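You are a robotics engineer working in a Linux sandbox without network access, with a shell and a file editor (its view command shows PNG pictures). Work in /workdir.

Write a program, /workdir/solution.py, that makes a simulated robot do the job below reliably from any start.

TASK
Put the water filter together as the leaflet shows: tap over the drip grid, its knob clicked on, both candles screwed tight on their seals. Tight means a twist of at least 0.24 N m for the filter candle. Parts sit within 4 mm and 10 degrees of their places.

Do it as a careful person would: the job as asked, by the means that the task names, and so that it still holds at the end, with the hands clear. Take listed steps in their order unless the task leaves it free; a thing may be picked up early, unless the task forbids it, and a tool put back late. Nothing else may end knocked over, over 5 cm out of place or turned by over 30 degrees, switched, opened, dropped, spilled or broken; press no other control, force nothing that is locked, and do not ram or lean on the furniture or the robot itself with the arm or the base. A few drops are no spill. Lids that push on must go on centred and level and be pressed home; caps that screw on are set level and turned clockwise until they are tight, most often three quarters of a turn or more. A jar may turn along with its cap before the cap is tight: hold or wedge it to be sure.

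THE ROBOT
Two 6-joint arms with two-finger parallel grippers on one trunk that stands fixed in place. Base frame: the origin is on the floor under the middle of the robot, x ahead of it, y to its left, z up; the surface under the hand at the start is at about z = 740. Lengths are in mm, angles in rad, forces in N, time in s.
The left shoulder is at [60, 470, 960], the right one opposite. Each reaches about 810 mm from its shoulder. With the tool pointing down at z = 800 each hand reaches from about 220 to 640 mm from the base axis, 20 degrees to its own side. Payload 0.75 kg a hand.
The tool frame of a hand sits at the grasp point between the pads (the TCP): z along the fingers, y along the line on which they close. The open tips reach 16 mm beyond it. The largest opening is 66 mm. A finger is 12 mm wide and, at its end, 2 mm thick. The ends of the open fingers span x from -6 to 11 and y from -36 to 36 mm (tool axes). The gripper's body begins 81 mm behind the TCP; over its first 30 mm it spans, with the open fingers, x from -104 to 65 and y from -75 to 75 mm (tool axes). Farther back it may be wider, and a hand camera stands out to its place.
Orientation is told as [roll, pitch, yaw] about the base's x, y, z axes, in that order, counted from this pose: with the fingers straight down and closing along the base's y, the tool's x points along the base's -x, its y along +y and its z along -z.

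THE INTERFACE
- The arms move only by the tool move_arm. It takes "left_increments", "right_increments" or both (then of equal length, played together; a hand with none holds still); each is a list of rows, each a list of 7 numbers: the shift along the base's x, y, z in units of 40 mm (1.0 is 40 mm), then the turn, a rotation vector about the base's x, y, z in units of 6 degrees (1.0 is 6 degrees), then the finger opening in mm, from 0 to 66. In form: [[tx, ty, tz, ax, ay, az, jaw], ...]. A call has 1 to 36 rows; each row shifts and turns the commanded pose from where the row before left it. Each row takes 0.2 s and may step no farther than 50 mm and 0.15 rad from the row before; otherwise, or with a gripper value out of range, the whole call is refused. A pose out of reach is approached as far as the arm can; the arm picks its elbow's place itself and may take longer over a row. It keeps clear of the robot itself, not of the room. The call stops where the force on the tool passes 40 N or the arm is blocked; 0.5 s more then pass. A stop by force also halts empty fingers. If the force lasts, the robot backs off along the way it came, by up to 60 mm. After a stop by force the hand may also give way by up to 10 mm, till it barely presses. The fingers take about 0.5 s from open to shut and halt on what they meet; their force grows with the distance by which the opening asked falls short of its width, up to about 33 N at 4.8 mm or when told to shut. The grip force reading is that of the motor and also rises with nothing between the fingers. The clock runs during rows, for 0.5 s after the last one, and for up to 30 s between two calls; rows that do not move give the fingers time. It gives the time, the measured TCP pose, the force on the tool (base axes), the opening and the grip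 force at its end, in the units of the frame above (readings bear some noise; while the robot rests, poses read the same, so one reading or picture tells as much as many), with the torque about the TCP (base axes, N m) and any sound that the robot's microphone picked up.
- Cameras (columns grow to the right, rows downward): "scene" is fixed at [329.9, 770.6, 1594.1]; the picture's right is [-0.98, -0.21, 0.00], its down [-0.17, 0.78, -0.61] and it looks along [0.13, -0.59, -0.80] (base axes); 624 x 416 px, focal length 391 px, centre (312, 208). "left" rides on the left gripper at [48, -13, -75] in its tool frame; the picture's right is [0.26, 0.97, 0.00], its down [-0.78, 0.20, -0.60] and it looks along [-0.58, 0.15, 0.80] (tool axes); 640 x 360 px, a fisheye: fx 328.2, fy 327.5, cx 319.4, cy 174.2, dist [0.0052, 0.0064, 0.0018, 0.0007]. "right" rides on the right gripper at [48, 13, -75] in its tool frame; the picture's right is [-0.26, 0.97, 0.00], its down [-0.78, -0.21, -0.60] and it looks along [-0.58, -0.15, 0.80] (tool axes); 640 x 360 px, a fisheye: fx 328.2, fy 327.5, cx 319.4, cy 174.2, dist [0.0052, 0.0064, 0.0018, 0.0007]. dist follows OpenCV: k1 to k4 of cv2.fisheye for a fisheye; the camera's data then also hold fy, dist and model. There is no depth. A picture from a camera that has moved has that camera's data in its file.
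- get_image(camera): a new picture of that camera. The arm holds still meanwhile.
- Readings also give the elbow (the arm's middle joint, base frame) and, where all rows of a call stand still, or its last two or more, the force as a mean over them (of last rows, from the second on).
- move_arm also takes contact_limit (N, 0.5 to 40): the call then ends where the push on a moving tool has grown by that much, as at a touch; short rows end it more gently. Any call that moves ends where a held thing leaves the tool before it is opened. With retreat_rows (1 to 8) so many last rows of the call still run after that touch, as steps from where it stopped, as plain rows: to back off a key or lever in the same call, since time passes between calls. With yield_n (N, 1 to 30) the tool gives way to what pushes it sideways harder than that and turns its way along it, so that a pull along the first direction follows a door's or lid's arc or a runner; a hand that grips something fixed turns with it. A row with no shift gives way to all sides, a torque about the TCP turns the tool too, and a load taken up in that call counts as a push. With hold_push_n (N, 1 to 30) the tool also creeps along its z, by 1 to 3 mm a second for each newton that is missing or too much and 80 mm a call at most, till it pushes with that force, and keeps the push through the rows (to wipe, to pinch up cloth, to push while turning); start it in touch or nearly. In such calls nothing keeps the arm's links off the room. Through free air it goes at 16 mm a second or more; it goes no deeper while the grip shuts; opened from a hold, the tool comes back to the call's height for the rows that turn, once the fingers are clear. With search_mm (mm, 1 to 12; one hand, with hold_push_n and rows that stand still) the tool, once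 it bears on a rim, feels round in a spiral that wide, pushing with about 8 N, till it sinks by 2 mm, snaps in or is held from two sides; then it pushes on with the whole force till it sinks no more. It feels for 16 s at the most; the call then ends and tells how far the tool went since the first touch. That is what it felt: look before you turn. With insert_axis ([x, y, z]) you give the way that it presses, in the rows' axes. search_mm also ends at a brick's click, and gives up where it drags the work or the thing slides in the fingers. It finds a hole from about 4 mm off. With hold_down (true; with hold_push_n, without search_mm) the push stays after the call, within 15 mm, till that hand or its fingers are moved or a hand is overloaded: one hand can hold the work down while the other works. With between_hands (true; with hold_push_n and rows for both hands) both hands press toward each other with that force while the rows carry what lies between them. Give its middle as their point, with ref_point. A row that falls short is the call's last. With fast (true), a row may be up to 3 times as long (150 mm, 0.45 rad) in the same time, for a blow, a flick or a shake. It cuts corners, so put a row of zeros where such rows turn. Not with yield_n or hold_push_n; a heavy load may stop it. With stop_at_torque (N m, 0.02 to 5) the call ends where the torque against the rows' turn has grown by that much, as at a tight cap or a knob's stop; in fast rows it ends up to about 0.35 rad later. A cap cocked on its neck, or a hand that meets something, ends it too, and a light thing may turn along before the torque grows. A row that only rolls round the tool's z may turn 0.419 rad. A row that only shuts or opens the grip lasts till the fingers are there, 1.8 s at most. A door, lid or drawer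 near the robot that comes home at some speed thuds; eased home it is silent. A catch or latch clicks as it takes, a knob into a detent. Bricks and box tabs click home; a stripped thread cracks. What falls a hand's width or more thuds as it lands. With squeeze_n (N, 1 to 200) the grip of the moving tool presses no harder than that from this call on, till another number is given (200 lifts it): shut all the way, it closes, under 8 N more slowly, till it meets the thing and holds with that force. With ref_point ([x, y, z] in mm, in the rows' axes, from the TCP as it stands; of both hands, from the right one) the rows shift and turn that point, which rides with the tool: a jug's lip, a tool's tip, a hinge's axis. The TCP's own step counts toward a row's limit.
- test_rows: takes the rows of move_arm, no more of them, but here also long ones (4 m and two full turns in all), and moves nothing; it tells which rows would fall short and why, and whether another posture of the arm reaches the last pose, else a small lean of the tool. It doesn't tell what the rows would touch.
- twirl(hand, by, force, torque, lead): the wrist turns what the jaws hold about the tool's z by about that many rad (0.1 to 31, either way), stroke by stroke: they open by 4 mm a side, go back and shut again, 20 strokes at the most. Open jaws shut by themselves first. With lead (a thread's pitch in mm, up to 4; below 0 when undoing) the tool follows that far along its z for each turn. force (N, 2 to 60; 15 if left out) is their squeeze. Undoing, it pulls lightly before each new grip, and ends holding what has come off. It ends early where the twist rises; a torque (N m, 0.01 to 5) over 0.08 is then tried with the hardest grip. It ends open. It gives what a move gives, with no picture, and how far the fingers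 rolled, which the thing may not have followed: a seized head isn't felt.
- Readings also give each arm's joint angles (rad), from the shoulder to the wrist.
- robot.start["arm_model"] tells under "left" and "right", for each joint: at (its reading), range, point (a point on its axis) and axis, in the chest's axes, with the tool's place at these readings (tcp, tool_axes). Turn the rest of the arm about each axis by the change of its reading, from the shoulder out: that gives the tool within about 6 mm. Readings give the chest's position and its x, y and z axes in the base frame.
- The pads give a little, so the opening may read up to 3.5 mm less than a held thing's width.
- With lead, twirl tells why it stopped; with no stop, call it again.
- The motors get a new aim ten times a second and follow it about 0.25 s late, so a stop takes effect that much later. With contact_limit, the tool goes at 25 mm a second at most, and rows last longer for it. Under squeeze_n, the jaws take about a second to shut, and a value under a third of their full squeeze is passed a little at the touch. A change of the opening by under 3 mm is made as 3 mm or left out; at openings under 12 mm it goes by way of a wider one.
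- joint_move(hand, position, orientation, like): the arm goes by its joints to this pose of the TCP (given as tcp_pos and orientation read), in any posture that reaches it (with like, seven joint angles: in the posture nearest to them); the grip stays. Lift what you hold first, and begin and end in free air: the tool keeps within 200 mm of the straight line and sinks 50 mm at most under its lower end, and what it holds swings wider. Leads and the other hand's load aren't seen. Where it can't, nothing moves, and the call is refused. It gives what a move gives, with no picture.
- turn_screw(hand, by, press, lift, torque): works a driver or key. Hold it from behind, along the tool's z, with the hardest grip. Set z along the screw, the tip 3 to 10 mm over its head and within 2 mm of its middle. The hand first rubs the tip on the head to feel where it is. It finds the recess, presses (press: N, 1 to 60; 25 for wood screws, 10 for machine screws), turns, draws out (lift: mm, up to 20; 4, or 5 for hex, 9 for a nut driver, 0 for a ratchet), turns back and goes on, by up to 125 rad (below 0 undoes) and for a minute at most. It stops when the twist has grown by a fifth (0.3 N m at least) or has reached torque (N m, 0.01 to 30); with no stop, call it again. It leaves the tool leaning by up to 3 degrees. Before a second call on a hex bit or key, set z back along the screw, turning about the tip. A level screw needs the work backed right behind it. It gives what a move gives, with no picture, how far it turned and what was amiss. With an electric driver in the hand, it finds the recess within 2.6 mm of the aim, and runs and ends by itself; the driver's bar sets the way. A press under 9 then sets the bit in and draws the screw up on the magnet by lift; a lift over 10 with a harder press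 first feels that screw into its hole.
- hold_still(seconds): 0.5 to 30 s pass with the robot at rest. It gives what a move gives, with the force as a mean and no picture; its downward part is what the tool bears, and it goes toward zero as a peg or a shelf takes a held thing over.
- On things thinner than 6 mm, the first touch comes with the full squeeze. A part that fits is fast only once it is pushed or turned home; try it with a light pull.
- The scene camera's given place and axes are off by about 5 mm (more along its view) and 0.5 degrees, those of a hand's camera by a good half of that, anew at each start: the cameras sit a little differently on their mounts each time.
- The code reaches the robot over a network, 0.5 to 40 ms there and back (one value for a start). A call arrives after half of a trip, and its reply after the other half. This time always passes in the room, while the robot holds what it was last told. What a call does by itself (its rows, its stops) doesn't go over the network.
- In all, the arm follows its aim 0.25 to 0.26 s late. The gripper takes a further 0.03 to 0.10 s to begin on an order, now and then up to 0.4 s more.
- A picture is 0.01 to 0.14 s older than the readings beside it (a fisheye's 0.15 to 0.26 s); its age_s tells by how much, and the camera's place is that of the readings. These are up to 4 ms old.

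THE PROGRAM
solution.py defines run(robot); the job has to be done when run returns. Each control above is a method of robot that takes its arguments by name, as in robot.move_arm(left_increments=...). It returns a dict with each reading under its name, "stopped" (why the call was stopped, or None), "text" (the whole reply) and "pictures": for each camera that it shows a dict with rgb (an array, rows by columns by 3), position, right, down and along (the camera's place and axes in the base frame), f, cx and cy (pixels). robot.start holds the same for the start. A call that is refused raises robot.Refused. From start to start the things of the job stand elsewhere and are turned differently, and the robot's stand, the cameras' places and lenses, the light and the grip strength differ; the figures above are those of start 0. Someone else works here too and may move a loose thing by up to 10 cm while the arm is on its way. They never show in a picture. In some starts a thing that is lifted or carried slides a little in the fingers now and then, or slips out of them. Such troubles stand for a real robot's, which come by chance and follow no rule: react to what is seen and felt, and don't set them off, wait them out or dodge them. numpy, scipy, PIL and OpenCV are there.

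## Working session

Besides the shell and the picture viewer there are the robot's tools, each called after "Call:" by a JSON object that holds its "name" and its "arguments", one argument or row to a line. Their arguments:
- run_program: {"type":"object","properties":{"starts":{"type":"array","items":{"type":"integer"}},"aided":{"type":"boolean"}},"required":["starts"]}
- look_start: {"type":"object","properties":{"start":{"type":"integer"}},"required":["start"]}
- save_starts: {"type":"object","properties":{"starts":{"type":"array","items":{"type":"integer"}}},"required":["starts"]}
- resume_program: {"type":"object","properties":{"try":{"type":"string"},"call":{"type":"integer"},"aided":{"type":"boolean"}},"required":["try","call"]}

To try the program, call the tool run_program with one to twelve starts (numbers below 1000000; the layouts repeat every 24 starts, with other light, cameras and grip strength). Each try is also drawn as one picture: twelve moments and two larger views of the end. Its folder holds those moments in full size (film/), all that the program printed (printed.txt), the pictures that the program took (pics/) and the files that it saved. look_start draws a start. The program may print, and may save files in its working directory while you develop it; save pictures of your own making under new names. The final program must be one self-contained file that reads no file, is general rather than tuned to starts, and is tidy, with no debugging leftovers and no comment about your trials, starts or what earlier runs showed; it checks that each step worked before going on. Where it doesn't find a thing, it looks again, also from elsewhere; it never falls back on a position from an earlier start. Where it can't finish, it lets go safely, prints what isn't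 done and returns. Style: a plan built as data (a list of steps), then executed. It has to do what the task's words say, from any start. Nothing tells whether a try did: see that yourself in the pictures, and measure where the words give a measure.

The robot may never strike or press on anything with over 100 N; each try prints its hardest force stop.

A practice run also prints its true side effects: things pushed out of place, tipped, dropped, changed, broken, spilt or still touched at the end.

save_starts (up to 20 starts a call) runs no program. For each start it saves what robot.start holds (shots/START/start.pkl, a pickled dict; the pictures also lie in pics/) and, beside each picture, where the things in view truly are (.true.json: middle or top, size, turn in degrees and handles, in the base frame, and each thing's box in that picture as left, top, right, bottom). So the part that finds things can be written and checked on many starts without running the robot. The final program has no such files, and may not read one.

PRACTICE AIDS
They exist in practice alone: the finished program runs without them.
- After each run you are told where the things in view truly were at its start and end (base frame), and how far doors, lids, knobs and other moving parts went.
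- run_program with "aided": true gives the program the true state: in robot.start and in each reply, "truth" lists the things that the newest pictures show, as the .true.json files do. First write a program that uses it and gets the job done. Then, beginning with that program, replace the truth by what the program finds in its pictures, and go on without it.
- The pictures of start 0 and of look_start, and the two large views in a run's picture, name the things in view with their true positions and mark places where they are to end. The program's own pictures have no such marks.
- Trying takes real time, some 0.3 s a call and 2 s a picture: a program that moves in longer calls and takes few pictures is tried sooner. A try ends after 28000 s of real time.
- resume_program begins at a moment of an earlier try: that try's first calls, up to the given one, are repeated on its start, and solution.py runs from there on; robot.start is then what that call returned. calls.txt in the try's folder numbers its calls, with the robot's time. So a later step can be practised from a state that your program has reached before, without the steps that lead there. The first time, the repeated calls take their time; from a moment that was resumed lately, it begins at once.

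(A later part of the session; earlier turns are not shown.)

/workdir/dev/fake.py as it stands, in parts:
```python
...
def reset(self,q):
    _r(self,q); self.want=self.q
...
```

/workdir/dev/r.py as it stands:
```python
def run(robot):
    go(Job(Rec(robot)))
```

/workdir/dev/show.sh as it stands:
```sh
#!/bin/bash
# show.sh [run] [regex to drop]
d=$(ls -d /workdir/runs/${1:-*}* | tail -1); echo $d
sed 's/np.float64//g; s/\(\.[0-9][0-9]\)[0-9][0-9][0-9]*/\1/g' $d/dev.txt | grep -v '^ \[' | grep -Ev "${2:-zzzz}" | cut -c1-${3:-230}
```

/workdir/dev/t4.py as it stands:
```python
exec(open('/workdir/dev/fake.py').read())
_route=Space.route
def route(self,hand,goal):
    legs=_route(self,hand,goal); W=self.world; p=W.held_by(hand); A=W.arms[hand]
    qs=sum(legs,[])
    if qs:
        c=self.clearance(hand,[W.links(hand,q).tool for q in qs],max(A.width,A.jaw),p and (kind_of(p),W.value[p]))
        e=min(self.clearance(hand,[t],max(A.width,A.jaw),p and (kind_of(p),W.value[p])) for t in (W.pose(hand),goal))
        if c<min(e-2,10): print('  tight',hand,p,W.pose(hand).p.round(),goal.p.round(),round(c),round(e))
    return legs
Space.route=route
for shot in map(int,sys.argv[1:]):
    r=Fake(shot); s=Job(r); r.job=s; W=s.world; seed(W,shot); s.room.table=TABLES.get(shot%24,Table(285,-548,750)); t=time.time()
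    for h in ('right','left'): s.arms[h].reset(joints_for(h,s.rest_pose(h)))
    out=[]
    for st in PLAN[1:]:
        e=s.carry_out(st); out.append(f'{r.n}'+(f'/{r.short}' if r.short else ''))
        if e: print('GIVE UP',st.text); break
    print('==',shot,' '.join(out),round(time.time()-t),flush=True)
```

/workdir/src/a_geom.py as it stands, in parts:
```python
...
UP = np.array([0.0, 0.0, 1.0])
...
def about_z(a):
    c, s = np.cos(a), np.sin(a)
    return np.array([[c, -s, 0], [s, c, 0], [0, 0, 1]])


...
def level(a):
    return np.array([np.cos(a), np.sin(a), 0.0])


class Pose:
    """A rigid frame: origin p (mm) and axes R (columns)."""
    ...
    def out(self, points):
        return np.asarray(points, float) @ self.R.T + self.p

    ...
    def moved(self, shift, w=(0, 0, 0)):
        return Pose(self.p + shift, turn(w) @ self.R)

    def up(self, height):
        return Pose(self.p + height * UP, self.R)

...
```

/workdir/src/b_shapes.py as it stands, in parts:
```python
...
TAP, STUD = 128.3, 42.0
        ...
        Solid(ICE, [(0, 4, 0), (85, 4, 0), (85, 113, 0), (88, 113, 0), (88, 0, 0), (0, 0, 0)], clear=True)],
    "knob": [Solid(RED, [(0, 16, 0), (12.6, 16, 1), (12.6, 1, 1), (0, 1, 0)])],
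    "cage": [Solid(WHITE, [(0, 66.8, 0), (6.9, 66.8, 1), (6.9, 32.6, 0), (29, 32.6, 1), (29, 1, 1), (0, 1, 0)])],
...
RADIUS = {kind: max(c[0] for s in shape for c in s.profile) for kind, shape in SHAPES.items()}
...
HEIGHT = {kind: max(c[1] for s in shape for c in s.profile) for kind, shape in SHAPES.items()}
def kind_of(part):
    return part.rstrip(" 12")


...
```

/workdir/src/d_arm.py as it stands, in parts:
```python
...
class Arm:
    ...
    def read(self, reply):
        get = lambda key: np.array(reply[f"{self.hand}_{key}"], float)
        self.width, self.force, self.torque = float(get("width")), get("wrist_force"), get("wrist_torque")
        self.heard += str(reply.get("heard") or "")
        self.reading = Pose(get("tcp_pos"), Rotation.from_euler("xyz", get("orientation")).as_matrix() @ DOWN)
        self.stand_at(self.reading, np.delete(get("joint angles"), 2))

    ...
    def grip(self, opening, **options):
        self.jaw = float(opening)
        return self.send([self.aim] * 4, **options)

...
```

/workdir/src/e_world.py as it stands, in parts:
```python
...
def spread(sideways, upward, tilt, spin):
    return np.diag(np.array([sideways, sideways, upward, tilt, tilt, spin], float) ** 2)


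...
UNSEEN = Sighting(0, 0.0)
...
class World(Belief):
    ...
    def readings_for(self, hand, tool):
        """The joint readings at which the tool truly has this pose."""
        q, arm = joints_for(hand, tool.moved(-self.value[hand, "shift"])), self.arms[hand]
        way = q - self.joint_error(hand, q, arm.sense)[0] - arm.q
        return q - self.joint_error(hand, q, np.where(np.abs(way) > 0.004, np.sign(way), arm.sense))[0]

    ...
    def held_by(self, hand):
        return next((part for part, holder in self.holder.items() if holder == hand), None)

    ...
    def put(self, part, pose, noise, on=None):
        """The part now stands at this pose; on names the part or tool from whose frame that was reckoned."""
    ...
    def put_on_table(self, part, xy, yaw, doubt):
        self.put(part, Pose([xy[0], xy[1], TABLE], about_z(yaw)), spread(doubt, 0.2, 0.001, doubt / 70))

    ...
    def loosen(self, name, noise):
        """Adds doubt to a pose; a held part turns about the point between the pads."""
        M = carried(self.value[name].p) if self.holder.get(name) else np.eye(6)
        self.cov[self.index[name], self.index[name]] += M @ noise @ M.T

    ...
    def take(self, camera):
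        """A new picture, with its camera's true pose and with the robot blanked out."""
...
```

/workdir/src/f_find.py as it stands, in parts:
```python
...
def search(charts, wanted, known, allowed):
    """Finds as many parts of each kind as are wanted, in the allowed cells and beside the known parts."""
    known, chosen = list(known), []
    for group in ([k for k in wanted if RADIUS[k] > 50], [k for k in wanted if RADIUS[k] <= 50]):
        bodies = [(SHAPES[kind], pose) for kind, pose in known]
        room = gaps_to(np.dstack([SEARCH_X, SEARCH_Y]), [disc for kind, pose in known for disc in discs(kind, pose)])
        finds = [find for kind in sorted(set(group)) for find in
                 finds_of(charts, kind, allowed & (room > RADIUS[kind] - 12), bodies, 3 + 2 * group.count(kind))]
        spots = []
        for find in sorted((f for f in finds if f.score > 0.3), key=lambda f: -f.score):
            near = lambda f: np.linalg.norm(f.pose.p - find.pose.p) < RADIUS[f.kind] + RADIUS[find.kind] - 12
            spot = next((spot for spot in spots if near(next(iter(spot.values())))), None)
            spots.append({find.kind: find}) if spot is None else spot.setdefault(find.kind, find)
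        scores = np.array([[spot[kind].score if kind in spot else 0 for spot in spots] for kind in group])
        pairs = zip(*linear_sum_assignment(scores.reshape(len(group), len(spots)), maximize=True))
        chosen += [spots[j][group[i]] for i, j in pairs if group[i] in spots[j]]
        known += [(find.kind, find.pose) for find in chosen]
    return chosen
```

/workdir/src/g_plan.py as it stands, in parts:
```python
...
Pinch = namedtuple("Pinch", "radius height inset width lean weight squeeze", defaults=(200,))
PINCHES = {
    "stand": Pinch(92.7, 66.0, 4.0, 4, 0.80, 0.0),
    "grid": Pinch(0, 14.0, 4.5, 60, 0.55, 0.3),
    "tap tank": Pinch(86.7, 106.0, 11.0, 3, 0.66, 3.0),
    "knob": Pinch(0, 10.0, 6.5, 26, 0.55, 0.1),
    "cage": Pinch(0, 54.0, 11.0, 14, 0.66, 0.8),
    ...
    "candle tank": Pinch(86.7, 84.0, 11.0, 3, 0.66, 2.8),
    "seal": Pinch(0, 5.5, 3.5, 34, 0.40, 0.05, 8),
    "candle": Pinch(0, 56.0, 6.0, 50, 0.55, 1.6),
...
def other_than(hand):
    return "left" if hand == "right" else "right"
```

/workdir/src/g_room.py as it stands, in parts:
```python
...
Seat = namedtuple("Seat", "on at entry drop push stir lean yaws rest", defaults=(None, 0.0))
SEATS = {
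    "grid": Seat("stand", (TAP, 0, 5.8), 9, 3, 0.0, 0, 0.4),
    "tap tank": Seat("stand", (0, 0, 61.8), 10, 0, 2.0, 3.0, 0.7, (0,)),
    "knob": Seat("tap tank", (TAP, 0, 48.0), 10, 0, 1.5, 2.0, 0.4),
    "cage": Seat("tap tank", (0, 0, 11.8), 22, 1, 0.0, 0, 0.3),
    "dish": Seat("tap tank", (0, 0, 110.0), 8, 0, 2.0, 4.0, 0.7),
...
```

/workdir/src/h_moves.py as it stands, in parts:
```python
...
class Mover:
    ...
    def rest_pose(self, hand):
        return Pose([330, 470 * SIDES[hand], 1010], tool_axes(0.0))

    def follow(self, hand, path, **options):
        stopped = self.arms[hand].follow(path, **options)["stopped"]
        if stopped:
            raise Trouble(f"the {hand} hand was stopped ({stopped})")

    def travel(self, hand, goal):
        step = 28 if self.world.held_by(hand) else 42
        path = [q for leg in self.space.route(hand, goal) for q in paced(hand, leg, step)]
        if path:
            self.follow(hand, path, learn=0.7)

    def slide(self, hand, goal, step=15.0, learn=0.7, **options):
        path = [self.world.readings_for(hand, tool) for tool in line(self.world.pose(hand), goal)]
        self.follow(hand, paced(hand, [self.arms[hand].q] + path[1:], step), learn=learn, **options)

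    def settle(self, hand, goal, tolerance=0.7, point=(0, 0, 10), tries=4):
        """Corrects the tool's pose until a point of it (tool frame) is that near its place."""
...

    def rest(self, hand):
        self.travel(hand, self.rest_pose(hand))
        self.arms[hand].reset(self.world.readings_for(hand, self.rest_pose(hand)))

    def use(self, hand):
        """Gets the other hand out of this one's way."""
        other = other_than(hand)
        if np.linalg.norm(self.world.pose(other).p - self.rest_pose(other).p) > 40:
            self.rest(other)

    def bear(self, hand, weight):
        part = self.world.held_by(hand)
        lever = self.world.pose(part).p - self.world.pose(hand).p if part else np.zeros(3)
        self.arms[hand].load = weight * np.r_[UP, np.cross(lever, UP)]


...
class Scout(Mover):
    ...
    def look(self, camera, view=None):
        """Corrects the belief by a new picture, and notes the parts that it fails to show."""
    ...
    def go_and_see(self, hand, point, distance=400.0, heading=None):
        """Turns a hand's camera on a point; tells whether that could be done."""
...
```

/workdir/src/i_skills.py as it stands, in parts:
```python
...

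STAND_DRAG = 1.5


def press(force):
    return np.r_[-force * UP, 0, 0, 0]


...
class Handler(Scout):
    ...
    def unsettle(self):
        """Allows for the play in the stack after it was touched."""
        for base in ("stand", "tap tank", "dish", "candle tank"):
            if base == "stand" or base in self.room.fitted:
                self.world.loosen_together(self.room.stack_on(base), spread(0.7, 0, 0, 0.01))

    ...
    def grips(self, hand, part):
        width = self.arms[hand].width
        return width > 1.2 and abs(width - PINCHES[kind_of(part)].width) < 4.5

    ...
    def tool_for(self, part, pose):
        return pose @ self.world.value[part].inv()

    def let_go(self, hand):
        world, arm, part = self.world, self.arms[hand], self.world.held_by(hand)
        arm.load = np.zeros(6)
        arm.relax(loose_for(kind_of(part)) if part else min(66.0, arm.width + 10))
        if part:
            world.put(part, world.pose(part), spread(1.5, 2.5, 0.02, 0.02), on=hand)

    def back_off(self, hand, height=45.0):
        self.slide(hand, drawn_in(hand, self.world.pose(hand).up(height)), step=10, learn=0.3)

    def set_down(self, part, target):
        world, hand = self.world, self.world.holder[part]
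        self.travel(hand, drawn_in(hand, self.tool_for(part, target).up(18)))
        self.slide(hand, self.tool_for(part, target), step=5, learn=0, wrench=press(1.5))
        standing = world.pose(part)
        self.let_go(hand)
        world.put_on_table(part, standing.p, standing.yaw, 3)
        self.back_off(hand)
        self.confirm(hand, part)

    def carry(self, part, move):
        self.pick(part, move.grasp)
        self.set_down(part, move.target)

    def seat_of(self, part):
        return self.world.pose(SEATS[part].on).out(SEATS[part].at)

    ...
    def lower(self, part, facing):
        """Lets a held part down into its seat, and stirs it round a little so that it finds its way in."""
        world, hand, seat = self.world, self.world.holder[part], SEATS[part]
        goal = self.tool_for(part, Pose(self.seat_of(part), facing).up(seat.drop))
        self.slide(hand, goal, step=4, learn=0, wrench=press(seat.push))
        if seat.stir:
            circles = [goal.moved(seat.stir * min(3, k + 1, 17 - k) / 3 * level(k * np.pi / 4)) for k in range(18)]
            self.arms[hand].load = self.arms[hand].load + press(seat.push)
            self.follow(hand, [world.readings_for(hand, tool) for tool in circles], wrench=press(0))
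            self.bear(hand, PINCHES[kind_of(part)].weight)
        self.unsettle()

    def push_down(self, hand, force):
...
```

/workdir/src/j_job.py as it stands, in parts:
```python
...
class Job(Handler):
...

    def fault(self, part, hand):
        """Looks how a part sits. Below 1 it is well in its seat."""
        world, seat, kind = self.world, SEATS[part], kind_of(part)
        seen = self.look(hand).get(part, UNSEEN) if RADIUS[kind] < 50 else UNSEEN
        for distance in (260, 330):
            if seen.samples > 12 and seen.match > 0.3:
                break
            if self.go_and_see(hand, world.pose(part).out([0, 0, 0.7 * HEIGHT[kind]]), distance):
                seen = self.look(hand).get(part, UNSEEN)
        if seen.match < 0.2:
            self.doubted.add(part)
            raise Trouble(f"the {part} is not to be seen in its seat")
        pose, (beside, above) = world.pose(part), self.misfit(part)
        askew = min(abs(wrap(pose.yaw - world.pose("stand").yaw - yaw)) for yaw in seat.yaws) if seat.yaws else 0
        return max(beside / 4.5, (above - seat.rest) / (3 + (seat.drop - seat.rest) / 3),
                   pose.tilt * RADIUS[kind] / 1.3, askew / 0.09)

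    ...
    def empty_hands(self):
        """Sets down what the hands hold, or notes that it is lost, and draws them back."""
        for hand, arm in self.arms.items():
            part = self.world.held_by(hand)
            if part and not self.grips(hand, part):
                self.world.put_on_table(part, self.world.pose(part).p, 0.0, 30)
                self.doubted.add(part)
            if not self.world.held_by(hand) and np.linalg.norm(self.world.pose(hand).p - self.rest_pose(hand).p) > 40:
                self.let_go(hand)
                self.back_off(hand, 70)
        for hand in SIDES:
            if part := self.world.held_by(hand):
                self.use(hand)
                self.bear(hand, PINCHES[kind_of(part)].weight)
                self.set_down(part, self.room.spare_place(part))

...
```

```bash
cd /workdir; dev/show.sh 021_start3 'zzz' 260 | sed -n '400,440p'; dev/show.sh 021_start2 'zzz' 260 | sed -n '135,185p'
```

```text
1251 #328   mv r 1 [372 -85 983] err [1.1 0.1 0.3] [-1  2 -5 -1  2  0] F [5 4 3] w 51.7  
1259 #330   mv r 4 [ 372  -85 1006] err [-2.  -0.  -5.2] [ 2  3 13  4 -6  2] F [5 4 1] w 34.0  
1262 #331   look83 right [ 0.6 -0.6  0.3] [-0. -2. -1.] seal 1*:142/0.26 m2.2 e-1.7,0.7,-4.2 t1.8/17; dish:133/0.41 m0.4 e-1.9,0.8,-0.1; candle tank:62/0.59 m0.5 e-1.0,1.5,0.4; cartridge:32/0.41 m0.6 e-1.9,1.1,-0.0
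1263 #331   look84 right [ 0.1 -0.   0. ] [ 0. -0. -0.] seal 1*:131/0.67 m3.5 e-1.8,0.2,-1.1 t15.4/17; dish:131/0.43 m0.0 e-1.8,0.8,-0.1; candle tank:64/0.61 m0.2 e-1.0,1.6,0.3; cartridge:32/0.46 m0.1 e-1.9,1.1,0.0
1268 #332   mv r 8 [ 373  -87 1016] err [-1.8 -0.5 -4.3] [ 2  3  7 -2  0 -1] F [ 0  0 -4] w 33.8  
1271 #333   look85 right [-0.5  0.2  0.2] [-0.  1.  1.] dish:148/0.45 m0.3 e-1.5,0.7,-0.1; seal 1*:130/0.70 m0.3 e-2.2,1.0,-0.2 t0.9/3; candle tank:108/0.32 m0.3 e-0.7,1.5,0.3; cartridge:31/0.36 m0.2 e-1.7,1.1,-0.0
1274 #334   mv r 3 [ 375  -88 1001] err [-2.2 -0.1  0.2] [ 3 -6  8  0 -3  5] F [3 2 0] w 33.8  
1278 #335   look86 right [-0.   0.1  0.2] [ 1. -1.  0.] dish:146/0.48 m0.0 e-1.5,0.7,-0.1; seal 1*:128/0.71 m0.1 e-2.6,1.0,-0.2 t0.2/2; candle tank:88/0.35 m0.0 e-0.7,1.5,0.4; cartridge:39/0.35 m0.0 e-1.7,1.1,-0.0
1281 #336   mv r 1 [375 -88 999] err [-0.1  1.4 -0.4] [ 1  4 -3  3  0 -2] F [-4 -4 -6] w 33.8  
1283 #337   mv r 1 [ 375  -87 1000] err [ 0.1  0.4 -0.5] [ 1  3 -3 -2  2 -1] F [-5 -6 -5] w 33.8  
1283 #337 offered [ 0.5 33.5]
1283 #337 LOWER seal 1 [[-0.27 -0.96  0.  ]
1289 #338   mv r 6 [375 -88 979] err [-0.3  1.9  4.6] [-1 -5 -5 11  1  4] F [ 5  5 12] w 33.7 push 
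1289 #338 lowered [ 2.2 18.6]
1289 #338 LEAVE seal 1
1295 #340   mv r 10 [ 375  -86 1065] err [0.9 0.2 2.2] [ -1   2 -10   1   7  -3] F [ 0  0 -1] w 41.5  
1299 #341   look87 right [ 0.2 -0.2  0.3] [ 1. -1. -1.] dish:142/0.58 m1.4 e-2.2,1.9,-0.1; candle tank:133/0.73 m1.6 e-1.6,2.8,0.4; seal 1:30/0.46 m10.7 e-0.2,3.5,-10.0 t0.3/25
1299 #341 FAULT seal 1 1.37 [ 2.5 10.5] tilt 0.004 yaw -84.7
1299 #341    TRUE candle tank [381.0, -127.0, 983.0] -77.0 0 [935.0, 1031.0]
1299 #341    TRUE rubber seal [372.0, -85.0, 972.0] -169.0 25 [958.0, 986.0]
1299 #341 INSERT seal 1
1299 #341 PICK seal 1 Grasp(hand='right', bearing=0.0, side=1, lean=0.13)
1302 #342   mv r 8 [ 373  -84 1009] err [0.  0.1 0.4] [-1  1 -3  3  2  0] F [2 1 0] w 51.5  
1305 #343   look88 right [0.1 0.1 0. ] [ 1. -1. -0.] dish:167/0.48 m0.2 e-2.3,1.8,-0.1; candle tank:105/0.64 m0.2 e-1.8,2.8,0.4; seal 1:113/0.31 m3.2 e0.7,6.5,-10.4 t0.5/25; cartridge:23/0.49 m0.2 e-2.5,2.2,-0.0
1305 #343 PRINT Trouble in 'put a seal on the first stud': the seal 1 is not where it was
1305 #343 EMPTY_HANDS
1310 #345   mv r 9 [ 374  -83 1080] err [-0.1  0.3  1.2] [ 0 -4  3  1 -6 -2] F [ 8 10  8] w 61.5  
1312 #346   mv l 1 [ 333  470 1010] err [0.6 1.  0. ] [-2  6 -6 -2  6 -3] F [5 0 1] w 62.1  
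1318 #348   mv r 16 [ 331 -470 1011] err [-0.3  0.3  0.1] [-1 -5  4  2 -5  1] F [2 1 2] w 61.5  
1323 #350   look89 s [-0.   0.  -0.2] [-0. -0. -0.] candle tank:111/0.55 m0.4 e-1.9,2.4,0.4; dish:79/0.61 m0.4 e-2.3,1.4,-0.1; stand:54/0.56 m0.8 e-1.4,1.1,0.4; tap tank:18/0.56 m1.2 e-1.5,1.7,0.1; seal 1:15/0.27 m0.4 e0.8,6.2,-10.4 t0.5/25; cartridge:15/0.22 
1323 #350 SEEK ['seal 1']
1329 #351   mv r 13 [ 241 -194  969] err [-1.3  0.1 -0.5] [ 3  3 -2  0  6  3] F [-1  0 -2] w 65.5  
1333 #352   look90 right [0.2 0.2 0. ] [ 0.  0. -1.] stand:229/0.50 m0.4 e-1.8,1.0,0.5; dish:209/0.43 m0.6 e-2.2,0.8,-0.1; cartridge:52/0.16 m0.6 e-2.4,1.2,-0.1; tap tank:53/0.31 m0.9 e-2.0,0.9,0.0; knob:50/0.72 m1.0 e-1.9,0.7,0.0; grid:38/0.77 m0.6 e-2.3,0.5,
1336 #353   look91 s [0. 0. 0.] [-0. -0. -0.] candle tank:97/0.54 m0.1 e-1.8,1.8,0.3; dish:79/0.60 m0.1 e-2.2,0.7,-0.1; stand:54/0.56 m0.1 e-1.7,0.9,0.5; tap tank:18/0.57 m0.2 e-1.9,0.7,0.0; cartridge:15/0.24 m0.1 e-2.4,1.1,-0.1; cage:14/0.50 m0.1 e-2.3,0.5,-0
1337 #353 SEARCH 2 1s ['seal'] seal 0.36 [ 271. -299.] -0.00
1337 #353 INSERT seal 1
1337 #353 PICK seal 1 Grasp(hand='right', bearing=4.97, side=1, lean=-0.13)
1346 #354   mv r 25 [ 276 -300  791] err [ 0.6 -0.4 -1.2] [-2  4  0  0 -4 -5] F [ 6  5 -2] w 53.6  
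1348 #355   look92 right [-0.2  0.  -0.4] [-1.  2. -1.] seal 1:134/0.11 m0.0 e-211.7,201.1,0.0; stand:97/0.63 m0.1 e-1.8,0.8,0.5; grid:17/0.71 m0.3 e-2.3,0.2,0.0
1348 #355 PRINT Trouble in 'put a seal on the first stud': the seal 1 is not where it was
1348 #355 EMPTY_HANDS
 456 #124   mv l 2 [567  25 818] err [ 1.5 -0.9  5.5] [ 1 -7  0 -8 -5  8] F [-5  3  3] w 22.0  
 458 #125   mv l 2 [566  26 818] err [ 1.8 -1.   5.5] [ 1 -7  0 -7 -6  1] F [-4  4  4] w 21.8  
 460 #126   mv l 2 [566  25 818] err [ 1.8 -1.   5.4] [ 0 -7 -1 -2 -5 -3] F [-5  4  4] w 22.0  
 472 #128   mv l 26 [ 313 -186  822] err [ 7.6  2.8 -2.2] [-10   9 -12  -5   8  -8] F [ 0 16  3] w 5.1  
 476 #130   mv l 6 [ 319 -185  865] err [ -2.    3.7 -16.2] [ 0 15 14  5 -1  2] F [  8 -23  -1] w 15.1  
 479 #131   look32 left [-1.2 -0.8  2. ] [-9. -0. -1.] stand:136/0.39 m4.4 e-11.4,-4.0,0.1
 481 #131 === STATE 131 before step 3
 481 #131 STEP 3 set the tap tank on the stand, its tap over the grid clock 
 486 #132   look33 s [0.5 0.1 0.4] [-0.  1.  0.] stand:51/0.68 m0.2 e-11.5,-3.8,0.1; grid:5/0.41 m2.5 e-12.8,-12.3,-0.1
 486 #132 SEEK []
 486 #132 INSERT tap tank
 486 #132 PICK tap tank Grasp(hand='left', bearing=3.40, side=1, lean=0.52)
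 492 #133   mv l 27 [600 334 899] err [ 0.3 -0.1 -6.9] [  1  18 -11  -6   6   3] F [ 5 -1 -1] w 21.1  
 495 #134   look34 left [-0.4 -0.4 -1.2] [-1.  6. -0.] tap tank:163/0.58 m1.5 e-10.6,-3.0,0.1; stand:86/0.68 m0.2 e-11.4,-4.1,0.1; grid:18/0.70 m6.1 e-11.7,-6.3,-0.2
 497 #135   mv l 3 [603 334 881] err [-1.1 -0.5 -8.7] [ 1 16 -1  2 -1 -1] F [13  0  0] w 21.1  
 499 #136   mv l 2 [603 334 882] err [0.5 0.4 0. ] [-1 -2  4  2 -7 -7] F [14 -1  2] w 21.1  
 502 #137   mv l 5 [603 334 854] err [-3.   1.1 -7.5] [ 0  7 11 -4 -5  2] F [-11   1  -4] w 21.1  
 503 #138   mv l 2 [603 334 855] err [ 0.8 -0.6  1.2] [ 1 -3  3  2 -7  1] F [12  0 -1] w 21.1  
 509 #140    TEXT move_arm stopped in row 7 (left hand): the held thing left the tool; the commanded pose is now the measured one
 509 #140   mv l 4 [603 333 879] err [ 1.5 -1.   8.9] [  1 -15  -1   4  -1 -13] F [-2  1 -2] w 0.0  stopped in row 7 (left hand): the held thing left the tool; the commanded pose is now the measured one
 509 #140 PRINT Trouble in 'set the tap tank on the stand, its tap over the grid': the left hand was stopped (stopped in row 7 (left hand): the held thing left the tool; the commanded pose is now the measured one)
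 509 #140 EMPTY_HANDS
 514 #142   mv l 9 [604 331 958] err [-1.4 -0.5 -1.6] [-1  2  2  5  6 -4] F [-4  0 -1] w 10.0  
 519 #143   mv l 13 [ 341  471 1010] err [-1.  -0.5  1.1] [-2 -8  4  5 -2 -2] F [1 0 3] w 10.0  
 522 #145   mv r 1 [ 342 -472 1009] err [-0.4  0.1 -1.6] [ 2  5  1 -2  2  2] F [ 1 -1 -3] w 41.9  
 525 #147   look35 s [0.8 0.1 1. ] [0. 1. 0.] tap tank:95/0.50 m6.4 e-12.1,-1.5,-0.0; stand:79/0.63 m0.1 e-11.4,-4.0,0.0; grid:9/0.67 m1.0 e-11.4,-5.3,-0.2
 525 #147 SEEK []
 525 #147 INSERT tap tank
 540 #147 PRINT Trouble in 'set the tap tank on the stand, its tap over the grid': the tap tank cannot be brought within reach
 540 #147 EMPTY_HANDS
 554 #148   mv l 1 [ 341  471 1009] err [ 0.5  0.4 -1.5] [-1  7 -2 -1  2  0] F [ 2  1 -1] w 10.0  
 556 #150   mv r 1 [ 341 -472 1009] err [-1.6 -1.2 -0.1] [-2 -5  5 -3  1  0] F [-7 -1 -6] w 41.9  
 560 #152   look36 s [0.4 0.  0.5] [0. 1. 0.] stand:79/0.63 m0.1 e-11.4,-3.9,0.0; grid:9/0.64 m0.4 e-11.3,-4.9,-0.2
 560 #152 SEEK []
 560 #152 INSERT tap tank
 575 #152 PRINT Trouble in 'set the tap tank on the stand, its tap over the grid': the tap tank cannot be brought within reach
 575 #152 EMPTY_HANDS
 588 #153   mv l 1 [ 342  471 1010] err [-1.2  0.2 -1. ] [ 1 -2  5 -3 -1  1] F [-3  0 -3] w 10.0  
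 591 #155   mv r 1 [ 342 -472 1009] err [ 0.5  0.3 -1.2] [ 2  5 -1 -1  0  2] F [4 1 0] w 41.9  
 594 #157   look37 s [0.2 0.  0.3] [0. 0. 0.] stand:79/0.63 m0.0 e-11.4,-3.9,0.0; grid:9/0.64 m0.2 e-11.3,-4.7,-0.2
 594 #157 SEEK []
 594 #157 INSERT tap tank
 609 #157 PRINT Trouble in 'set the tap tank on the stand, its tap over the grid': the tap tank cannot be brought within reach
 609 #157 EMPTY_HANDS
 621 #158   mv l 1 [ 341  471 1009] err [-0.3 -0.1  1.4] [ 1 -4 -1 -1  1  0] F [2 1 1] w 10.0  
 623 #160   mv r 1 [ 342 -472 1010] err [-0.9  0.3 -0.5] [ 2 -2  3 -1  0  2] F [-2 -2 -4] w 41.9  
 626 #162   look38 s [ 0.1 -0.   0.3] [0. 0. 0.] stand:79/0.63 m0.0 e-11.4,-3.8,0.0; grid:9/0.64 m0.1 e-11.3,-4.6,-0.2
 626 #162 SEEK []
 626 #162 INSERT tap tank
 640 #162 PRINT Trouble in 'set the tap tank on the stand, its tap over the grid': the tap tank cannot be brought within reach
 640 #162 STAND_DOWN
```

```bash
cd /workdir; grep -h SEARCH runs/02*/dev.txt | cut -c1-600 | head -20; dev/show.sh 021_start2 'zzz' 200 | sed -n '1,135p' | grep -v ' mv ' | cut -c1-200
```

```text
   7 #3 SEARCH 1 1s ['stand', 'dish', 'lid'] stand 0.51 [615.  80.] -1.19; dish 0.54 [389. 452.] 0.00; lid 0.60 [ 429. -264.] -0.00
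  89 #18 SEARCH 7 31s  stand 0.61 [623.  75.] 2.92; tap tank 0.56 [669. 350.] -3.10; dish 0.60 [392. 454.] -0.00; candle tank 0.65 [ 654. -158.] 1.57; lid 0.77 [ 439. -267.] -0.00; grid 0.73 [376.  93.] 0.00; knob 0.67 [332. 283.] -0.00; cage 0.70 [474. 313.] -0.00; cartridge 0.63 [591. 536.] 0.00; seal 0.73 [364.  13.] -0.00; seal 0.66 [332. -40.] -0.00; candle 0.70 [ 613. -330.] -0.00; candle 0.68 [ 435. -102.] -0.00
   8 #3 SEARCH 1 1s ['stand', 'dish', 'lid'] stand 0.45 [653. 111.] -0.89; dish 0.53 [419. 449.] -0.00; lid 0.61 [ 405. -245.] -0.00
  92 #18 SEARCH 7 29s  stand 0.61 [658. 108.] -2.98; tap tank 0.53 [683. 355.] 3.11; dish 0.60 [419. 450.] -0.00; candle tank 0.68 [ 645. -143.] 1.45; lid 0.76 [ 405. -250.] -0.00; grid 0.71 [417. 143.] -0.00; knob 0.68 [360. 223.] -0.00; cage 0.73 [461. 275.] 0.00; cartridge 0.67 [574. 529.] -0.00; seal 0.76 [365.  21.] -0.00; seal 0.70 [ 339. -101.] -0.00; candle 0.71 [474. -88.] 0.00; candle 0.73 [ 622. -343.] 0.00
1337 #353 SEARCH 2 1s ['seal'] seal 0.36 [ 271. -299.] -0.00
1378 #365 SEARCH 2 1s ['seal'] 
1395 #370 SEARCH 4 1s ['seal'] 
1408 #373 SEARCH 6 1s ['seal'] 
1422 #376 SEARCH 7 2s ['seal'] 
1444 #381 SEARCH 7 1s ['seal'] 
1461 #384 SEARCH 7 1s ['seal'] seal 0.39 [ 271. -296.] 0.00
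1508 #396 SEARCH 2 1s ['seal'] 
1525 #401 SEARCH 4 1s ['seal'] 
1535 #404 SEARCH 6 1s ['seal'] 
1547 #407 SEARCH 7 2s ['seal'] 
1568 #412 SEARCH 7 1s ['seal'] 
1584 #415 SEARCH 7 1s ['seal'] 
1598 #418 SEARCH 7 2s ['seal'] 
1613 #423 SEARCH 7 2s ['seal'] 
1624 #426 SEARCH 7 2s ['seal'] 
/workdir/runs/021_start2
Sun Dec 27 14:18:42 2026 cpus 2
   0 #0 STEP 0 find the parts clock 
   5 #3   look1 s [0. 0. 0.] [0. 0. 0.] 
   7 #3 SEARCH 1 1s ['stand', 'dish', 'lid'] stand 0.51 [615.  80.] -1.19; dish 0.54 [389. 452.] 0.00; lid 0.60 [ 429. -264.] -0.00
  15 #5   look2 left [-11.   -0.1   2.8] [29.  9. 16.] dish:267/0.62 m4.8 e-13.5,-2.6,0.0; stand:184/0.64 m7.3 e-15.4,-5.0,-0.0; lid:17/0.52 m1.9 e-20.4,-1.5,0.0
  21 #7   look3 left [ 1.4 -3.1 -1.6] [1. 1. 3.] dish:64/0.64 m0.6 e-14.1,-2.5,0.0; stand:58/0.55 m1.3 e-14.2,-4.4,-0.0
  28 #9   look4 left [ 0.5  1.7 -0.4] [ 4. -3.  3.] stand:10/0.34 m0.7 e-13.6,-4.2,-0.0
  41 #13   look5 right [-9.1 -6.1  4.9] [22. 54. -3.] dish:166/0.52 m2.2 e-12.4,-1.0,0.0; stand:117/0.61 m3.5 e-11.0,-1.8,-0.0; lid:96/0.75 m5.0 e-13.0,-2.2,-0.0
  48 #15   look6 right [-0.7 -6.4 -1.3] [-6.  4.  4.] stand:171/0.39 m2.0 e-10.1,0.0,0.0; lid:52/0.86 m2.9 e-10.1,-2.0,0.0
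  56 #17   look7 right [ 0.4  0.4 -1. ] [-3.  2. -0.] stand:139/0.50 m0.1 e-10.1,0.0,0.0
  57 #18   look8 s [-4.3  5.2 11.4] [ 1. -4.  6.] dish:70/0.57 m2.4 e-11.7,-1.5,-0.0; stand:59/0.56 m1.7 e-9.7,-1.6,0.0; lid:38/0.70 m1.0 e-10.9,-2.8,0.0
  89 #18 SEARCH 7 31s  stand 0.61 [623.  75.] 2.92; tap tank 0.56 [669. 350.] -3.10; dish 0.60 [392. 454.] -0.00; candle tank 0.65 [ 654. -158.] 1.57; lid 0.77 [ 439. -267.] -0.00; grid 0.73 [376.  93
  89 #18 SEEK [] [<<run_path>.Chart object at 0x7f2caa1ec410>, <<run_path>.Chart object at 0x7f2c97ebead0>, <<run_path>.Chart object at 0x7f2c974b0180>, <<run_path>.Chart object at 0x7f2c974b0510>, <<
  89 #18 === STATE 18 before step 1
  89 #18 table Table(front=274.0, right=-553.0, left=746.0)
  89 #18 STEP 1 lay the drip grid in the tray clock 
 112 #19   look9 s [-1.2 -0.3 -0.3] [ 0. -0. -0.] tap tank:90/0.55 m3.6 e-11.4,-2.3,0.0; candle tank:83/0.70 m2.8 e-11.2,-4.2,0.0; dish:70/0.59 m1.1 e-12.8,-1.7,-0.0; stand:60/0.63 m4.7 e-11.9,-1.6,-0
 112 #19 SEEK []
 112 #19 INSERT grid
 117 #21 PICK grid Grasp(hand='left', bearing=4.18, side=1, lean=0)
 124 #23   look10 left [-0.4 -3.6  1.5] [-1. -3. -2.] stand:119/0.62 m0.4 e-11.6,-1.3,0.0; grid:118/0.70 m0.6 e-12.7,-1.3,-0.1; seal 2:75/0.81 m1.4 e-12.6,-0.5,0.0; seal 1:35/0.79 m0.9 e-12.5,-1.4,-0.
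 137 #28   look11 left [-0.  -0.6  0.6] [-0.  0. -1.] grid*:134/0.77 m1.5 e-12.1,-1.6,-0.7; stand:116/0.71 m0.3 e-11.8,-1.2,0.1
 148 #30   look12 left [ 0.1  0.1 -1.3] [1. 1. 1.] grid*:162/0.75 m0.3 e-12.5,-1.2,-0.3; stand:158/0.37 m0.4 e-12.1,-1.0,0.2
 154 #32   look13 left [-0.2 -0.  -0.2] [ 1.  1. -0.] grid*:160/0.79 m0.0 e-11.8,-1.1,0.5; stand:147/0.26 m0.0 e-12.1,-1.0,0.1
 163 #36 offered [ 0.3 13.3]
 163 #36 LOWER grid [[ 0.97 -0.26  0.  ]
 165 #37 lowered [0.2 4.6]
 165 #37 LEAVE grid
 173 #40   look14 left [ 0.4 -0.7  1.1] [-3. -2. -1.] stand:311/0.42 m0.4 e-12.3,-1.3,0.2; grid:141/0.77 m0.6 e-12.6,-2.1,-0.4; candle 2:19/0.61 m2.6 e-12.7,-0.5,-0.0; cage:9/0.70 m0.8 e-13.1,-2.3,-0.
 173 #40 FAULT grid 0.15 [ 0.4 -0.5] tilt 0.006 yaw -152.9
 173 #40    TRUE filter stand [603.0, 88.0, 776.0] -102.0 0 [740.0, 812.0]
 173 #40    TRUE drip grid [511.0, 108.0, 755.0] 68.0 0 [746.0, 764.0]
 173 #40 === STATE 40 before step 2
 173 #40 STEP 2 draw the stand within reach of both hands clock 
 175 #41   look15 s [-0.8 -0.3  0.6] [ 0. -0.  0.] stand:53/0.65 m0.4 e-12.2,-1.7,0.2; cage:20/0.76 m0.5 e-12.7,-2.5,-0.0; knob:13/0.75 m0.7 e-12.1,-3.1,0.0; grid:6/0.57 m0.3 e-12.4,-2.5,0.1
 175 #41 SEEK []
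 185 #43 PICK lid Grasp(hand='right', bearing=5.23, side=1, lean=0)
 191 #45   look16 right [-1.   1.4 -1.3] [-2.  2.  2.] lid:120/0.63 m0.5 e-12.4,-3.0,0.0; candle 2:16/0.57 m0.8 e-12.3,-1.5,-0.1
 207 #52   look17 right [0.1 0.3 0.3] [ 0. -1.  1.] lid*:98/0.64 m2.2 e-12.0,-2.0,0.5
 207 #52 SET_DOWN lid [ 443 -354  740]
 221 #57   look18 right [-0.5  0.2 -0.4] [-1.  1.  1.] lid:117/0.62 m1.0 e-12.7,-2.5,-0.0; candle 1:64/0.81 m1.1 e-12.4,-3.2,-0.0
 230 #59 PICK cage Grasp(hand='left', bearing=4.18, side=1, lean=0)
 235 #61   look19 left [ 0.1 -0.6 -0. ] [ 1.  0. -1.] cage:140/0.70 m0.4 e-12.4,-2.2,-0.0; stand:62/0.53 m0.1 e-11.9,-1.8,0.2; tap tank:17/0.25 m0.1 e-12.0,-2.6,0.0
 250 #68   look20 left [-0.5  0.1  0. ] [0. 1. 0.] cage*:115/0.73 m0.6 e-11.7,-1.9,-0.6; stand:74/0.67 m0.1 e-11.9,-1.9,0.2; grid:22/0.80 m0.4 e-12.2,-2.3,-0.0
 250 #68 SET_DOWN cage [319 107 740]
 269 #73   look21 left [-0.3 -0.2  0.7] [-1.  1. -0.] cage:136/0.75 m0.8 e-11.3,-2.0,-0.1; tap tank:67/0.39 m0.1 e-11.9,-2.6,0.1; stand:17/0.80 m0.2 e-11.8,-1.7,0.2
 277 #75 PICK candle 2 Grasp(hand='right', bearing=5.23, side=1, lean=0)
 284 #77   look22 right [-0.9  1.2 -0.8] [ 1. -1.  1.] stand:165/0.63 m0.4 e-11.5,-1.9,0.2; candle 2:94/0.70 m1.2 e-13.1,-2.2,0.0; candle tank:83/0.65 m0.9 e-11.4,-3.0,0.0; lid:45/0.52 m0.5 e-13.0,-2.
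 297 #83   look23 right [-0.3  0.8  1.4] [ 2. -1.  1.] candle 2*:138/0.68 m2.0 e-12.4,-1.2,2.0; stand:64/0.78 m0.2 e-11.3,-1.8,0.2
 297 #83 SET_DOWN candle 2 [ 588 -434  740]
 326 #89   look24 right [ 0.  -0.5 -1.5] [-1.  2. -0.] candle 2:119/0.73 m2.1 e-12.9,-2.5,0.1
 328 #89 PICK seal 1 Grasp(hand='right', bearing=5.49, side=1, lean=0.13)
 340 #91   look25 right [0.2 0.2 0.3] [ 1. -0. -0.] seal 1:135/0.78 m0.5 e-11.4,-2.1,-0.1; stand:116/0.64 m0.0 e-11.2,-1.7,0.3; grid:58/0.77 m0.4 e-11.7,-2.7,-0.2
 353 #97   look26 right [-0.6  0.6  0.5] [ 1. -0.  1.] seal 1*:132/0.64 m1.6 e-10.9,-0.1,-1.3; stand:108/0.68 m0.0 e-11.2,-1.7,0.2; grid:59/0.72 m0.2 e-11.8,-2.7,-0.3
 353 #97 SET_DOWN seal 1 [ 550 -262  740]
 377 #102   look27 right [ 0.2  0.3 -0.3] [-1.  1.  1.] seal 1:122/0.79 m2.6 e-12.4,-1.8,0.0; candle 2:51/0.59 m0.6 e-12.7,-1.8,-0.0
 379 #102 PICK seal 2 Grasp(hand='right', bearing=5.49, side=1, lean=-0.13)
 389 #104   look28 right [-0.   0.   0.2] [ 0. -0.  0.] stand:24/0.86 m0.0 e-11.1,-1.6,0.2
 409 #111   look29 right [-0.  -0.  -0.1] [-0.  0. -0.] seal 2*:134/0.68 m1.7 e-10.4,-0.8,-2.2 t0.9/1
 409 #111 SET_DOWN seal 2 [ 370 -487  740]
 437 #117   look30 right [-1.2  0.3 -0.6] [-0.  4.  4.] seal 2:120/0.77 m2.5 e-13.2,-1.0,0.0; candle 2:43/0.78 m0.6 e-12.3,-2.1,0.0
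 444 #119 DRAG Grasp(hand='left', bearing=-2.44, side=1, lean=0.65) [ 375.   -132.04  770.  ]
 451 #121   look31 left [-0.5 -0.4  2. ] [-4. -1. -2.] stand:156/0.41 m4.7 e-7.9,-5.0,0.3
```

```bash
cd /workdir; rm -rf /tmp/src_bak2; cp -r src /tmp/src_bak2; python3 - <<'E'
import re
def sub(f,a,b,n=1):
    s=open('src/'+f).read(); assert s.count(a)>=1,(f,a); open('src/'+f,'w').write(s.replace(a,b) if n==0 else s.replace(a,b,n))
sub('b_shapes.py','(12.6, 16, 1), (12.6, 1, 1)','(13, 16, 1), (13, 1, 1)')
sub('f_find.py','f.score > 0.3)','f.score > 0.42)')
sub('g_plan.py','Pinch(0, 5.5, 3.5, 34, 0.40, 0.05, 8)','Pinch(0, 5.5, 3.5, 34, 0.40, 0.05, 4)')
sub('g_room.py','"knob": Seat("tap tank", (TAP, 0, 48.0), 10, 0, 1.5, 2.0, 0.4)','"knob": Seat("tap tank", (TAP, 0, 48.0), 10, 0, 1.5, 2.5, 0.4)')
sub('h_moves.py','''    def rest(self, hand):
        self.travel(hand, self.rest_pose(hand))
        self.arms[hand].reset(self.world.readings_for(hand, self.rest_pose(hand)))

    def use(self, hand):
        """Gets the other hand out of this one's way."""
        other = other_than(hand)
        if np.linalg.norm(self.world.pose(other).p - self.rest_pose(other).p) > 40:
            self.rest(other)
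''','''    def rests(self, hand):
        return np.linalg.norm(self.world.pose(hand).p - self.rest_pose(hand).p) < 40

    def rest(self, hand):
        if not self.rests(hand):
            self.travel(hand, self.rest_pose(hand))
            self.arms[hand].reset(self.world.readings_for(hand, self.rest_pose(hand)))

    def use(self, hand):
        """Gets the other hand out of this one's way."""
        self.rest(other_than(hand))
''')
sub('i_skills.py','''        """Lets a held part down into its seat, and stirs it round a little so that it finds its way in."""
        world, hand, seat = self.world, self.world.holder[part], SEATS[part]
        goal = self.tool_for(part, Pose(self.seat_of(part), facing).up(seat.drop))
        self.slide(hand, goal, step=4, learn=0, wrench=press(seat.push))
        if seat.stir:
            circles = [goal.moved(seat.stir * min(3, k + 1, 17 - k) / 3 * level(k * np.pi / 4)) for k in range(18)]
            self.arms[hand].load = self.arms[hand].load + press(seat.push)
            self.follow(hand, [world.readings_for(hand, tool) for tool in circles], wrench=press(0))
            self.bear(hand, PINCHES[kind_of(part)].weight)
        self.unsettle()
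''','''        """Lets a held part down into its seat; a close fit goes down in small circles, so that it finds its way in."""
        world, hand, seat = self.world, self.world.holder[part], SEATS[part]
        goal = self.tool_for(part, Pose(self.seat_of(part), facing).up(seat.drop))
        if seat.stir:
            helix = [goal.moved(seat.stir * min(3, k + 1, 25 - k) / 3 * level(k * np.pi / 4))
                     .up(np.interp(k, [0, 19], [seat.entry - seat.drop + 1, -2])) for k in range(26)]
            self.follow(hand, [world.readings_for(hand, tool) for tool in helix], wrench=press(seat.push))
        else:
            self.slide(hand, goal, step=4, learn=0, wrench=press(seat.push))
        self.unsettle()

    def tuck(self, part, hand):
        """Pushes a ring down its stud with the fingertips, for it may hang there."""
        tool = self.world.pose(hand)
        tips = lambda height: Pose(self.seat_of(part) + (HEIGHT[kind_of(part)] + height) * UP - tool.R @ [3.5, 0, 16], tool.R)
        self.slide(hand, tips(SEATS[part].entry + 4), step=8)
        self.arms[hand].grip(TUCKING_GAP)
        self.settle(hand, tips(SEATS[part].entry + 2), 1.2, tries=2)
        self.slide(hand, tips(0), step=4, learn=0, wrench=press(2))
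''')
sub('i_skills.py','STAND_DRAG = 1.5\n','STAND_DRAG = 1.5\nTUCKING_GAP = 23.0\n')
sub('j_job.py','''        self.let_go(hand)
        pose = world.pose(part)
        place = Pose([*pose.p[:2], self.seat_of(part)[2] + seat.rest], about_z(pose.yaw))
        world.put(part, place, spread(1.5, 2 + (seat.drop - seat.rest) / 3, 0.02, 0.02), on=seat.on)
        self.back_off(hand, 45 if seat.at[2] > 40 or seat.on != "candle tank" and part != "cage" else 80)
        return hand
''','''        self.let_go(hand)
        pose = world.pose(part)
        place = Pose([*pose.p[:2], self.seat_of(part)[2] + seat.rest], about_z(pose.yaw))
        world.put(part, place, spread(1.5, 2.5, 0.02, 0.02), on=seat.on)
        if kind_of(part) == "seal":
            self.tuck(part, hand)
        self.back_off(hand, 80 if kind_of(part) in ("seal", "cage") else 45)
        return hand
''')
sub('j_job.py','''        seen = self.look(hand).get(part, UNSEEN) if RADIUS[kind] < 50 else UNSEEN
        for distance in (260, 330):
            if seen.samples > 12 and seen.match > 0.3:
                break
            if self.go_and_see(hand, world.pose(part).out([0, 0, 0.7 * HEIGHT[kind]]), distance):
                seen = self.look(hand).get(part, UNSEEN)
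        if seen.match < 0.2:
''','''        seen = self.inspect(part, hand) if RADIUS[kind] < 50 else UNSEEN
        for distance in (260, 330):
            if seen.samples > 12 and seen.match > 0.35:
                break
            if self.go_and_see(hand, world.pose(part).out([0, 0, 0.7 * HEIGHT[kind]]), distance):
                seen = self.inspect(part, hand)
        if seen.match < 0.25:
''')
sub('j_job.py','''    def fault(self, part, hand):''','''    def inspect(self, part, hand):
        """Looks at a part in its seat, and if it is not seen there, also higher up and cocked."""
        view, entry = self.world.take(hand), SEATS[part].entry
        seen = self.look(hand, view).get(part, UNSEEN)
        if seen.samples > 12 and seen.match < 0.35:
            self.world.loosen(part, spread(3, entry / 3, min(0.15, 0.4 * entry / RADIUS[kind_of(part)]), 0.03))
            seen = self.look(hand, view).get(part, UNSEEN)
        return seen

    def fault(self, part, hand):''')
sub('j_job.py','''        return max(beside / 4.5, (above - seat.rest) / (3 + (seat.drop - seat.rest) / 3),
                   pose.tilt * RADIUS[kind] / 1.3, askew / 0.09)''','''        return max(beside / 4.5, (above - seat.rest) / 3.5, pose.tilt * RADIUS[kind] / 1.6, askew / 0.09)''')
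sub('j_job.py','''                self.world.put_on_table(part, self.world.pose(part).p, 0.0, 30)
                self.doubted.add(part)
            if not self.world.held_by(hand) and np.linalg.norm(self.world.pose(hand).p - self.rest_pose(hand).p) > 40:''','''                self.world.put_on_table(part, self.world.pose(part).p, self.world.pose(part).yaw, 10)
                self.doubted.add(part)
            if not self.world.held_by(hand) and not self.rests(hand):''')
sub('j_job.py','''            if part and not self.grips(hand, part):
''','''            if part and not self.grips(hand, part):
''')
E
dev/mk.sh dev/x3.py dev/r.py; OMP_NUM_THREADS=1 timeout 500 python3 dev/t4.py 0 3
```

```text
2149 solution.py
== 0 13 84 97 117 130 145 157 171 186 202 214 263 275 324 336 338 36
== 3 13 84 97 117 131 146 158 172 187 203 216 265 277 326 338 340 39
```

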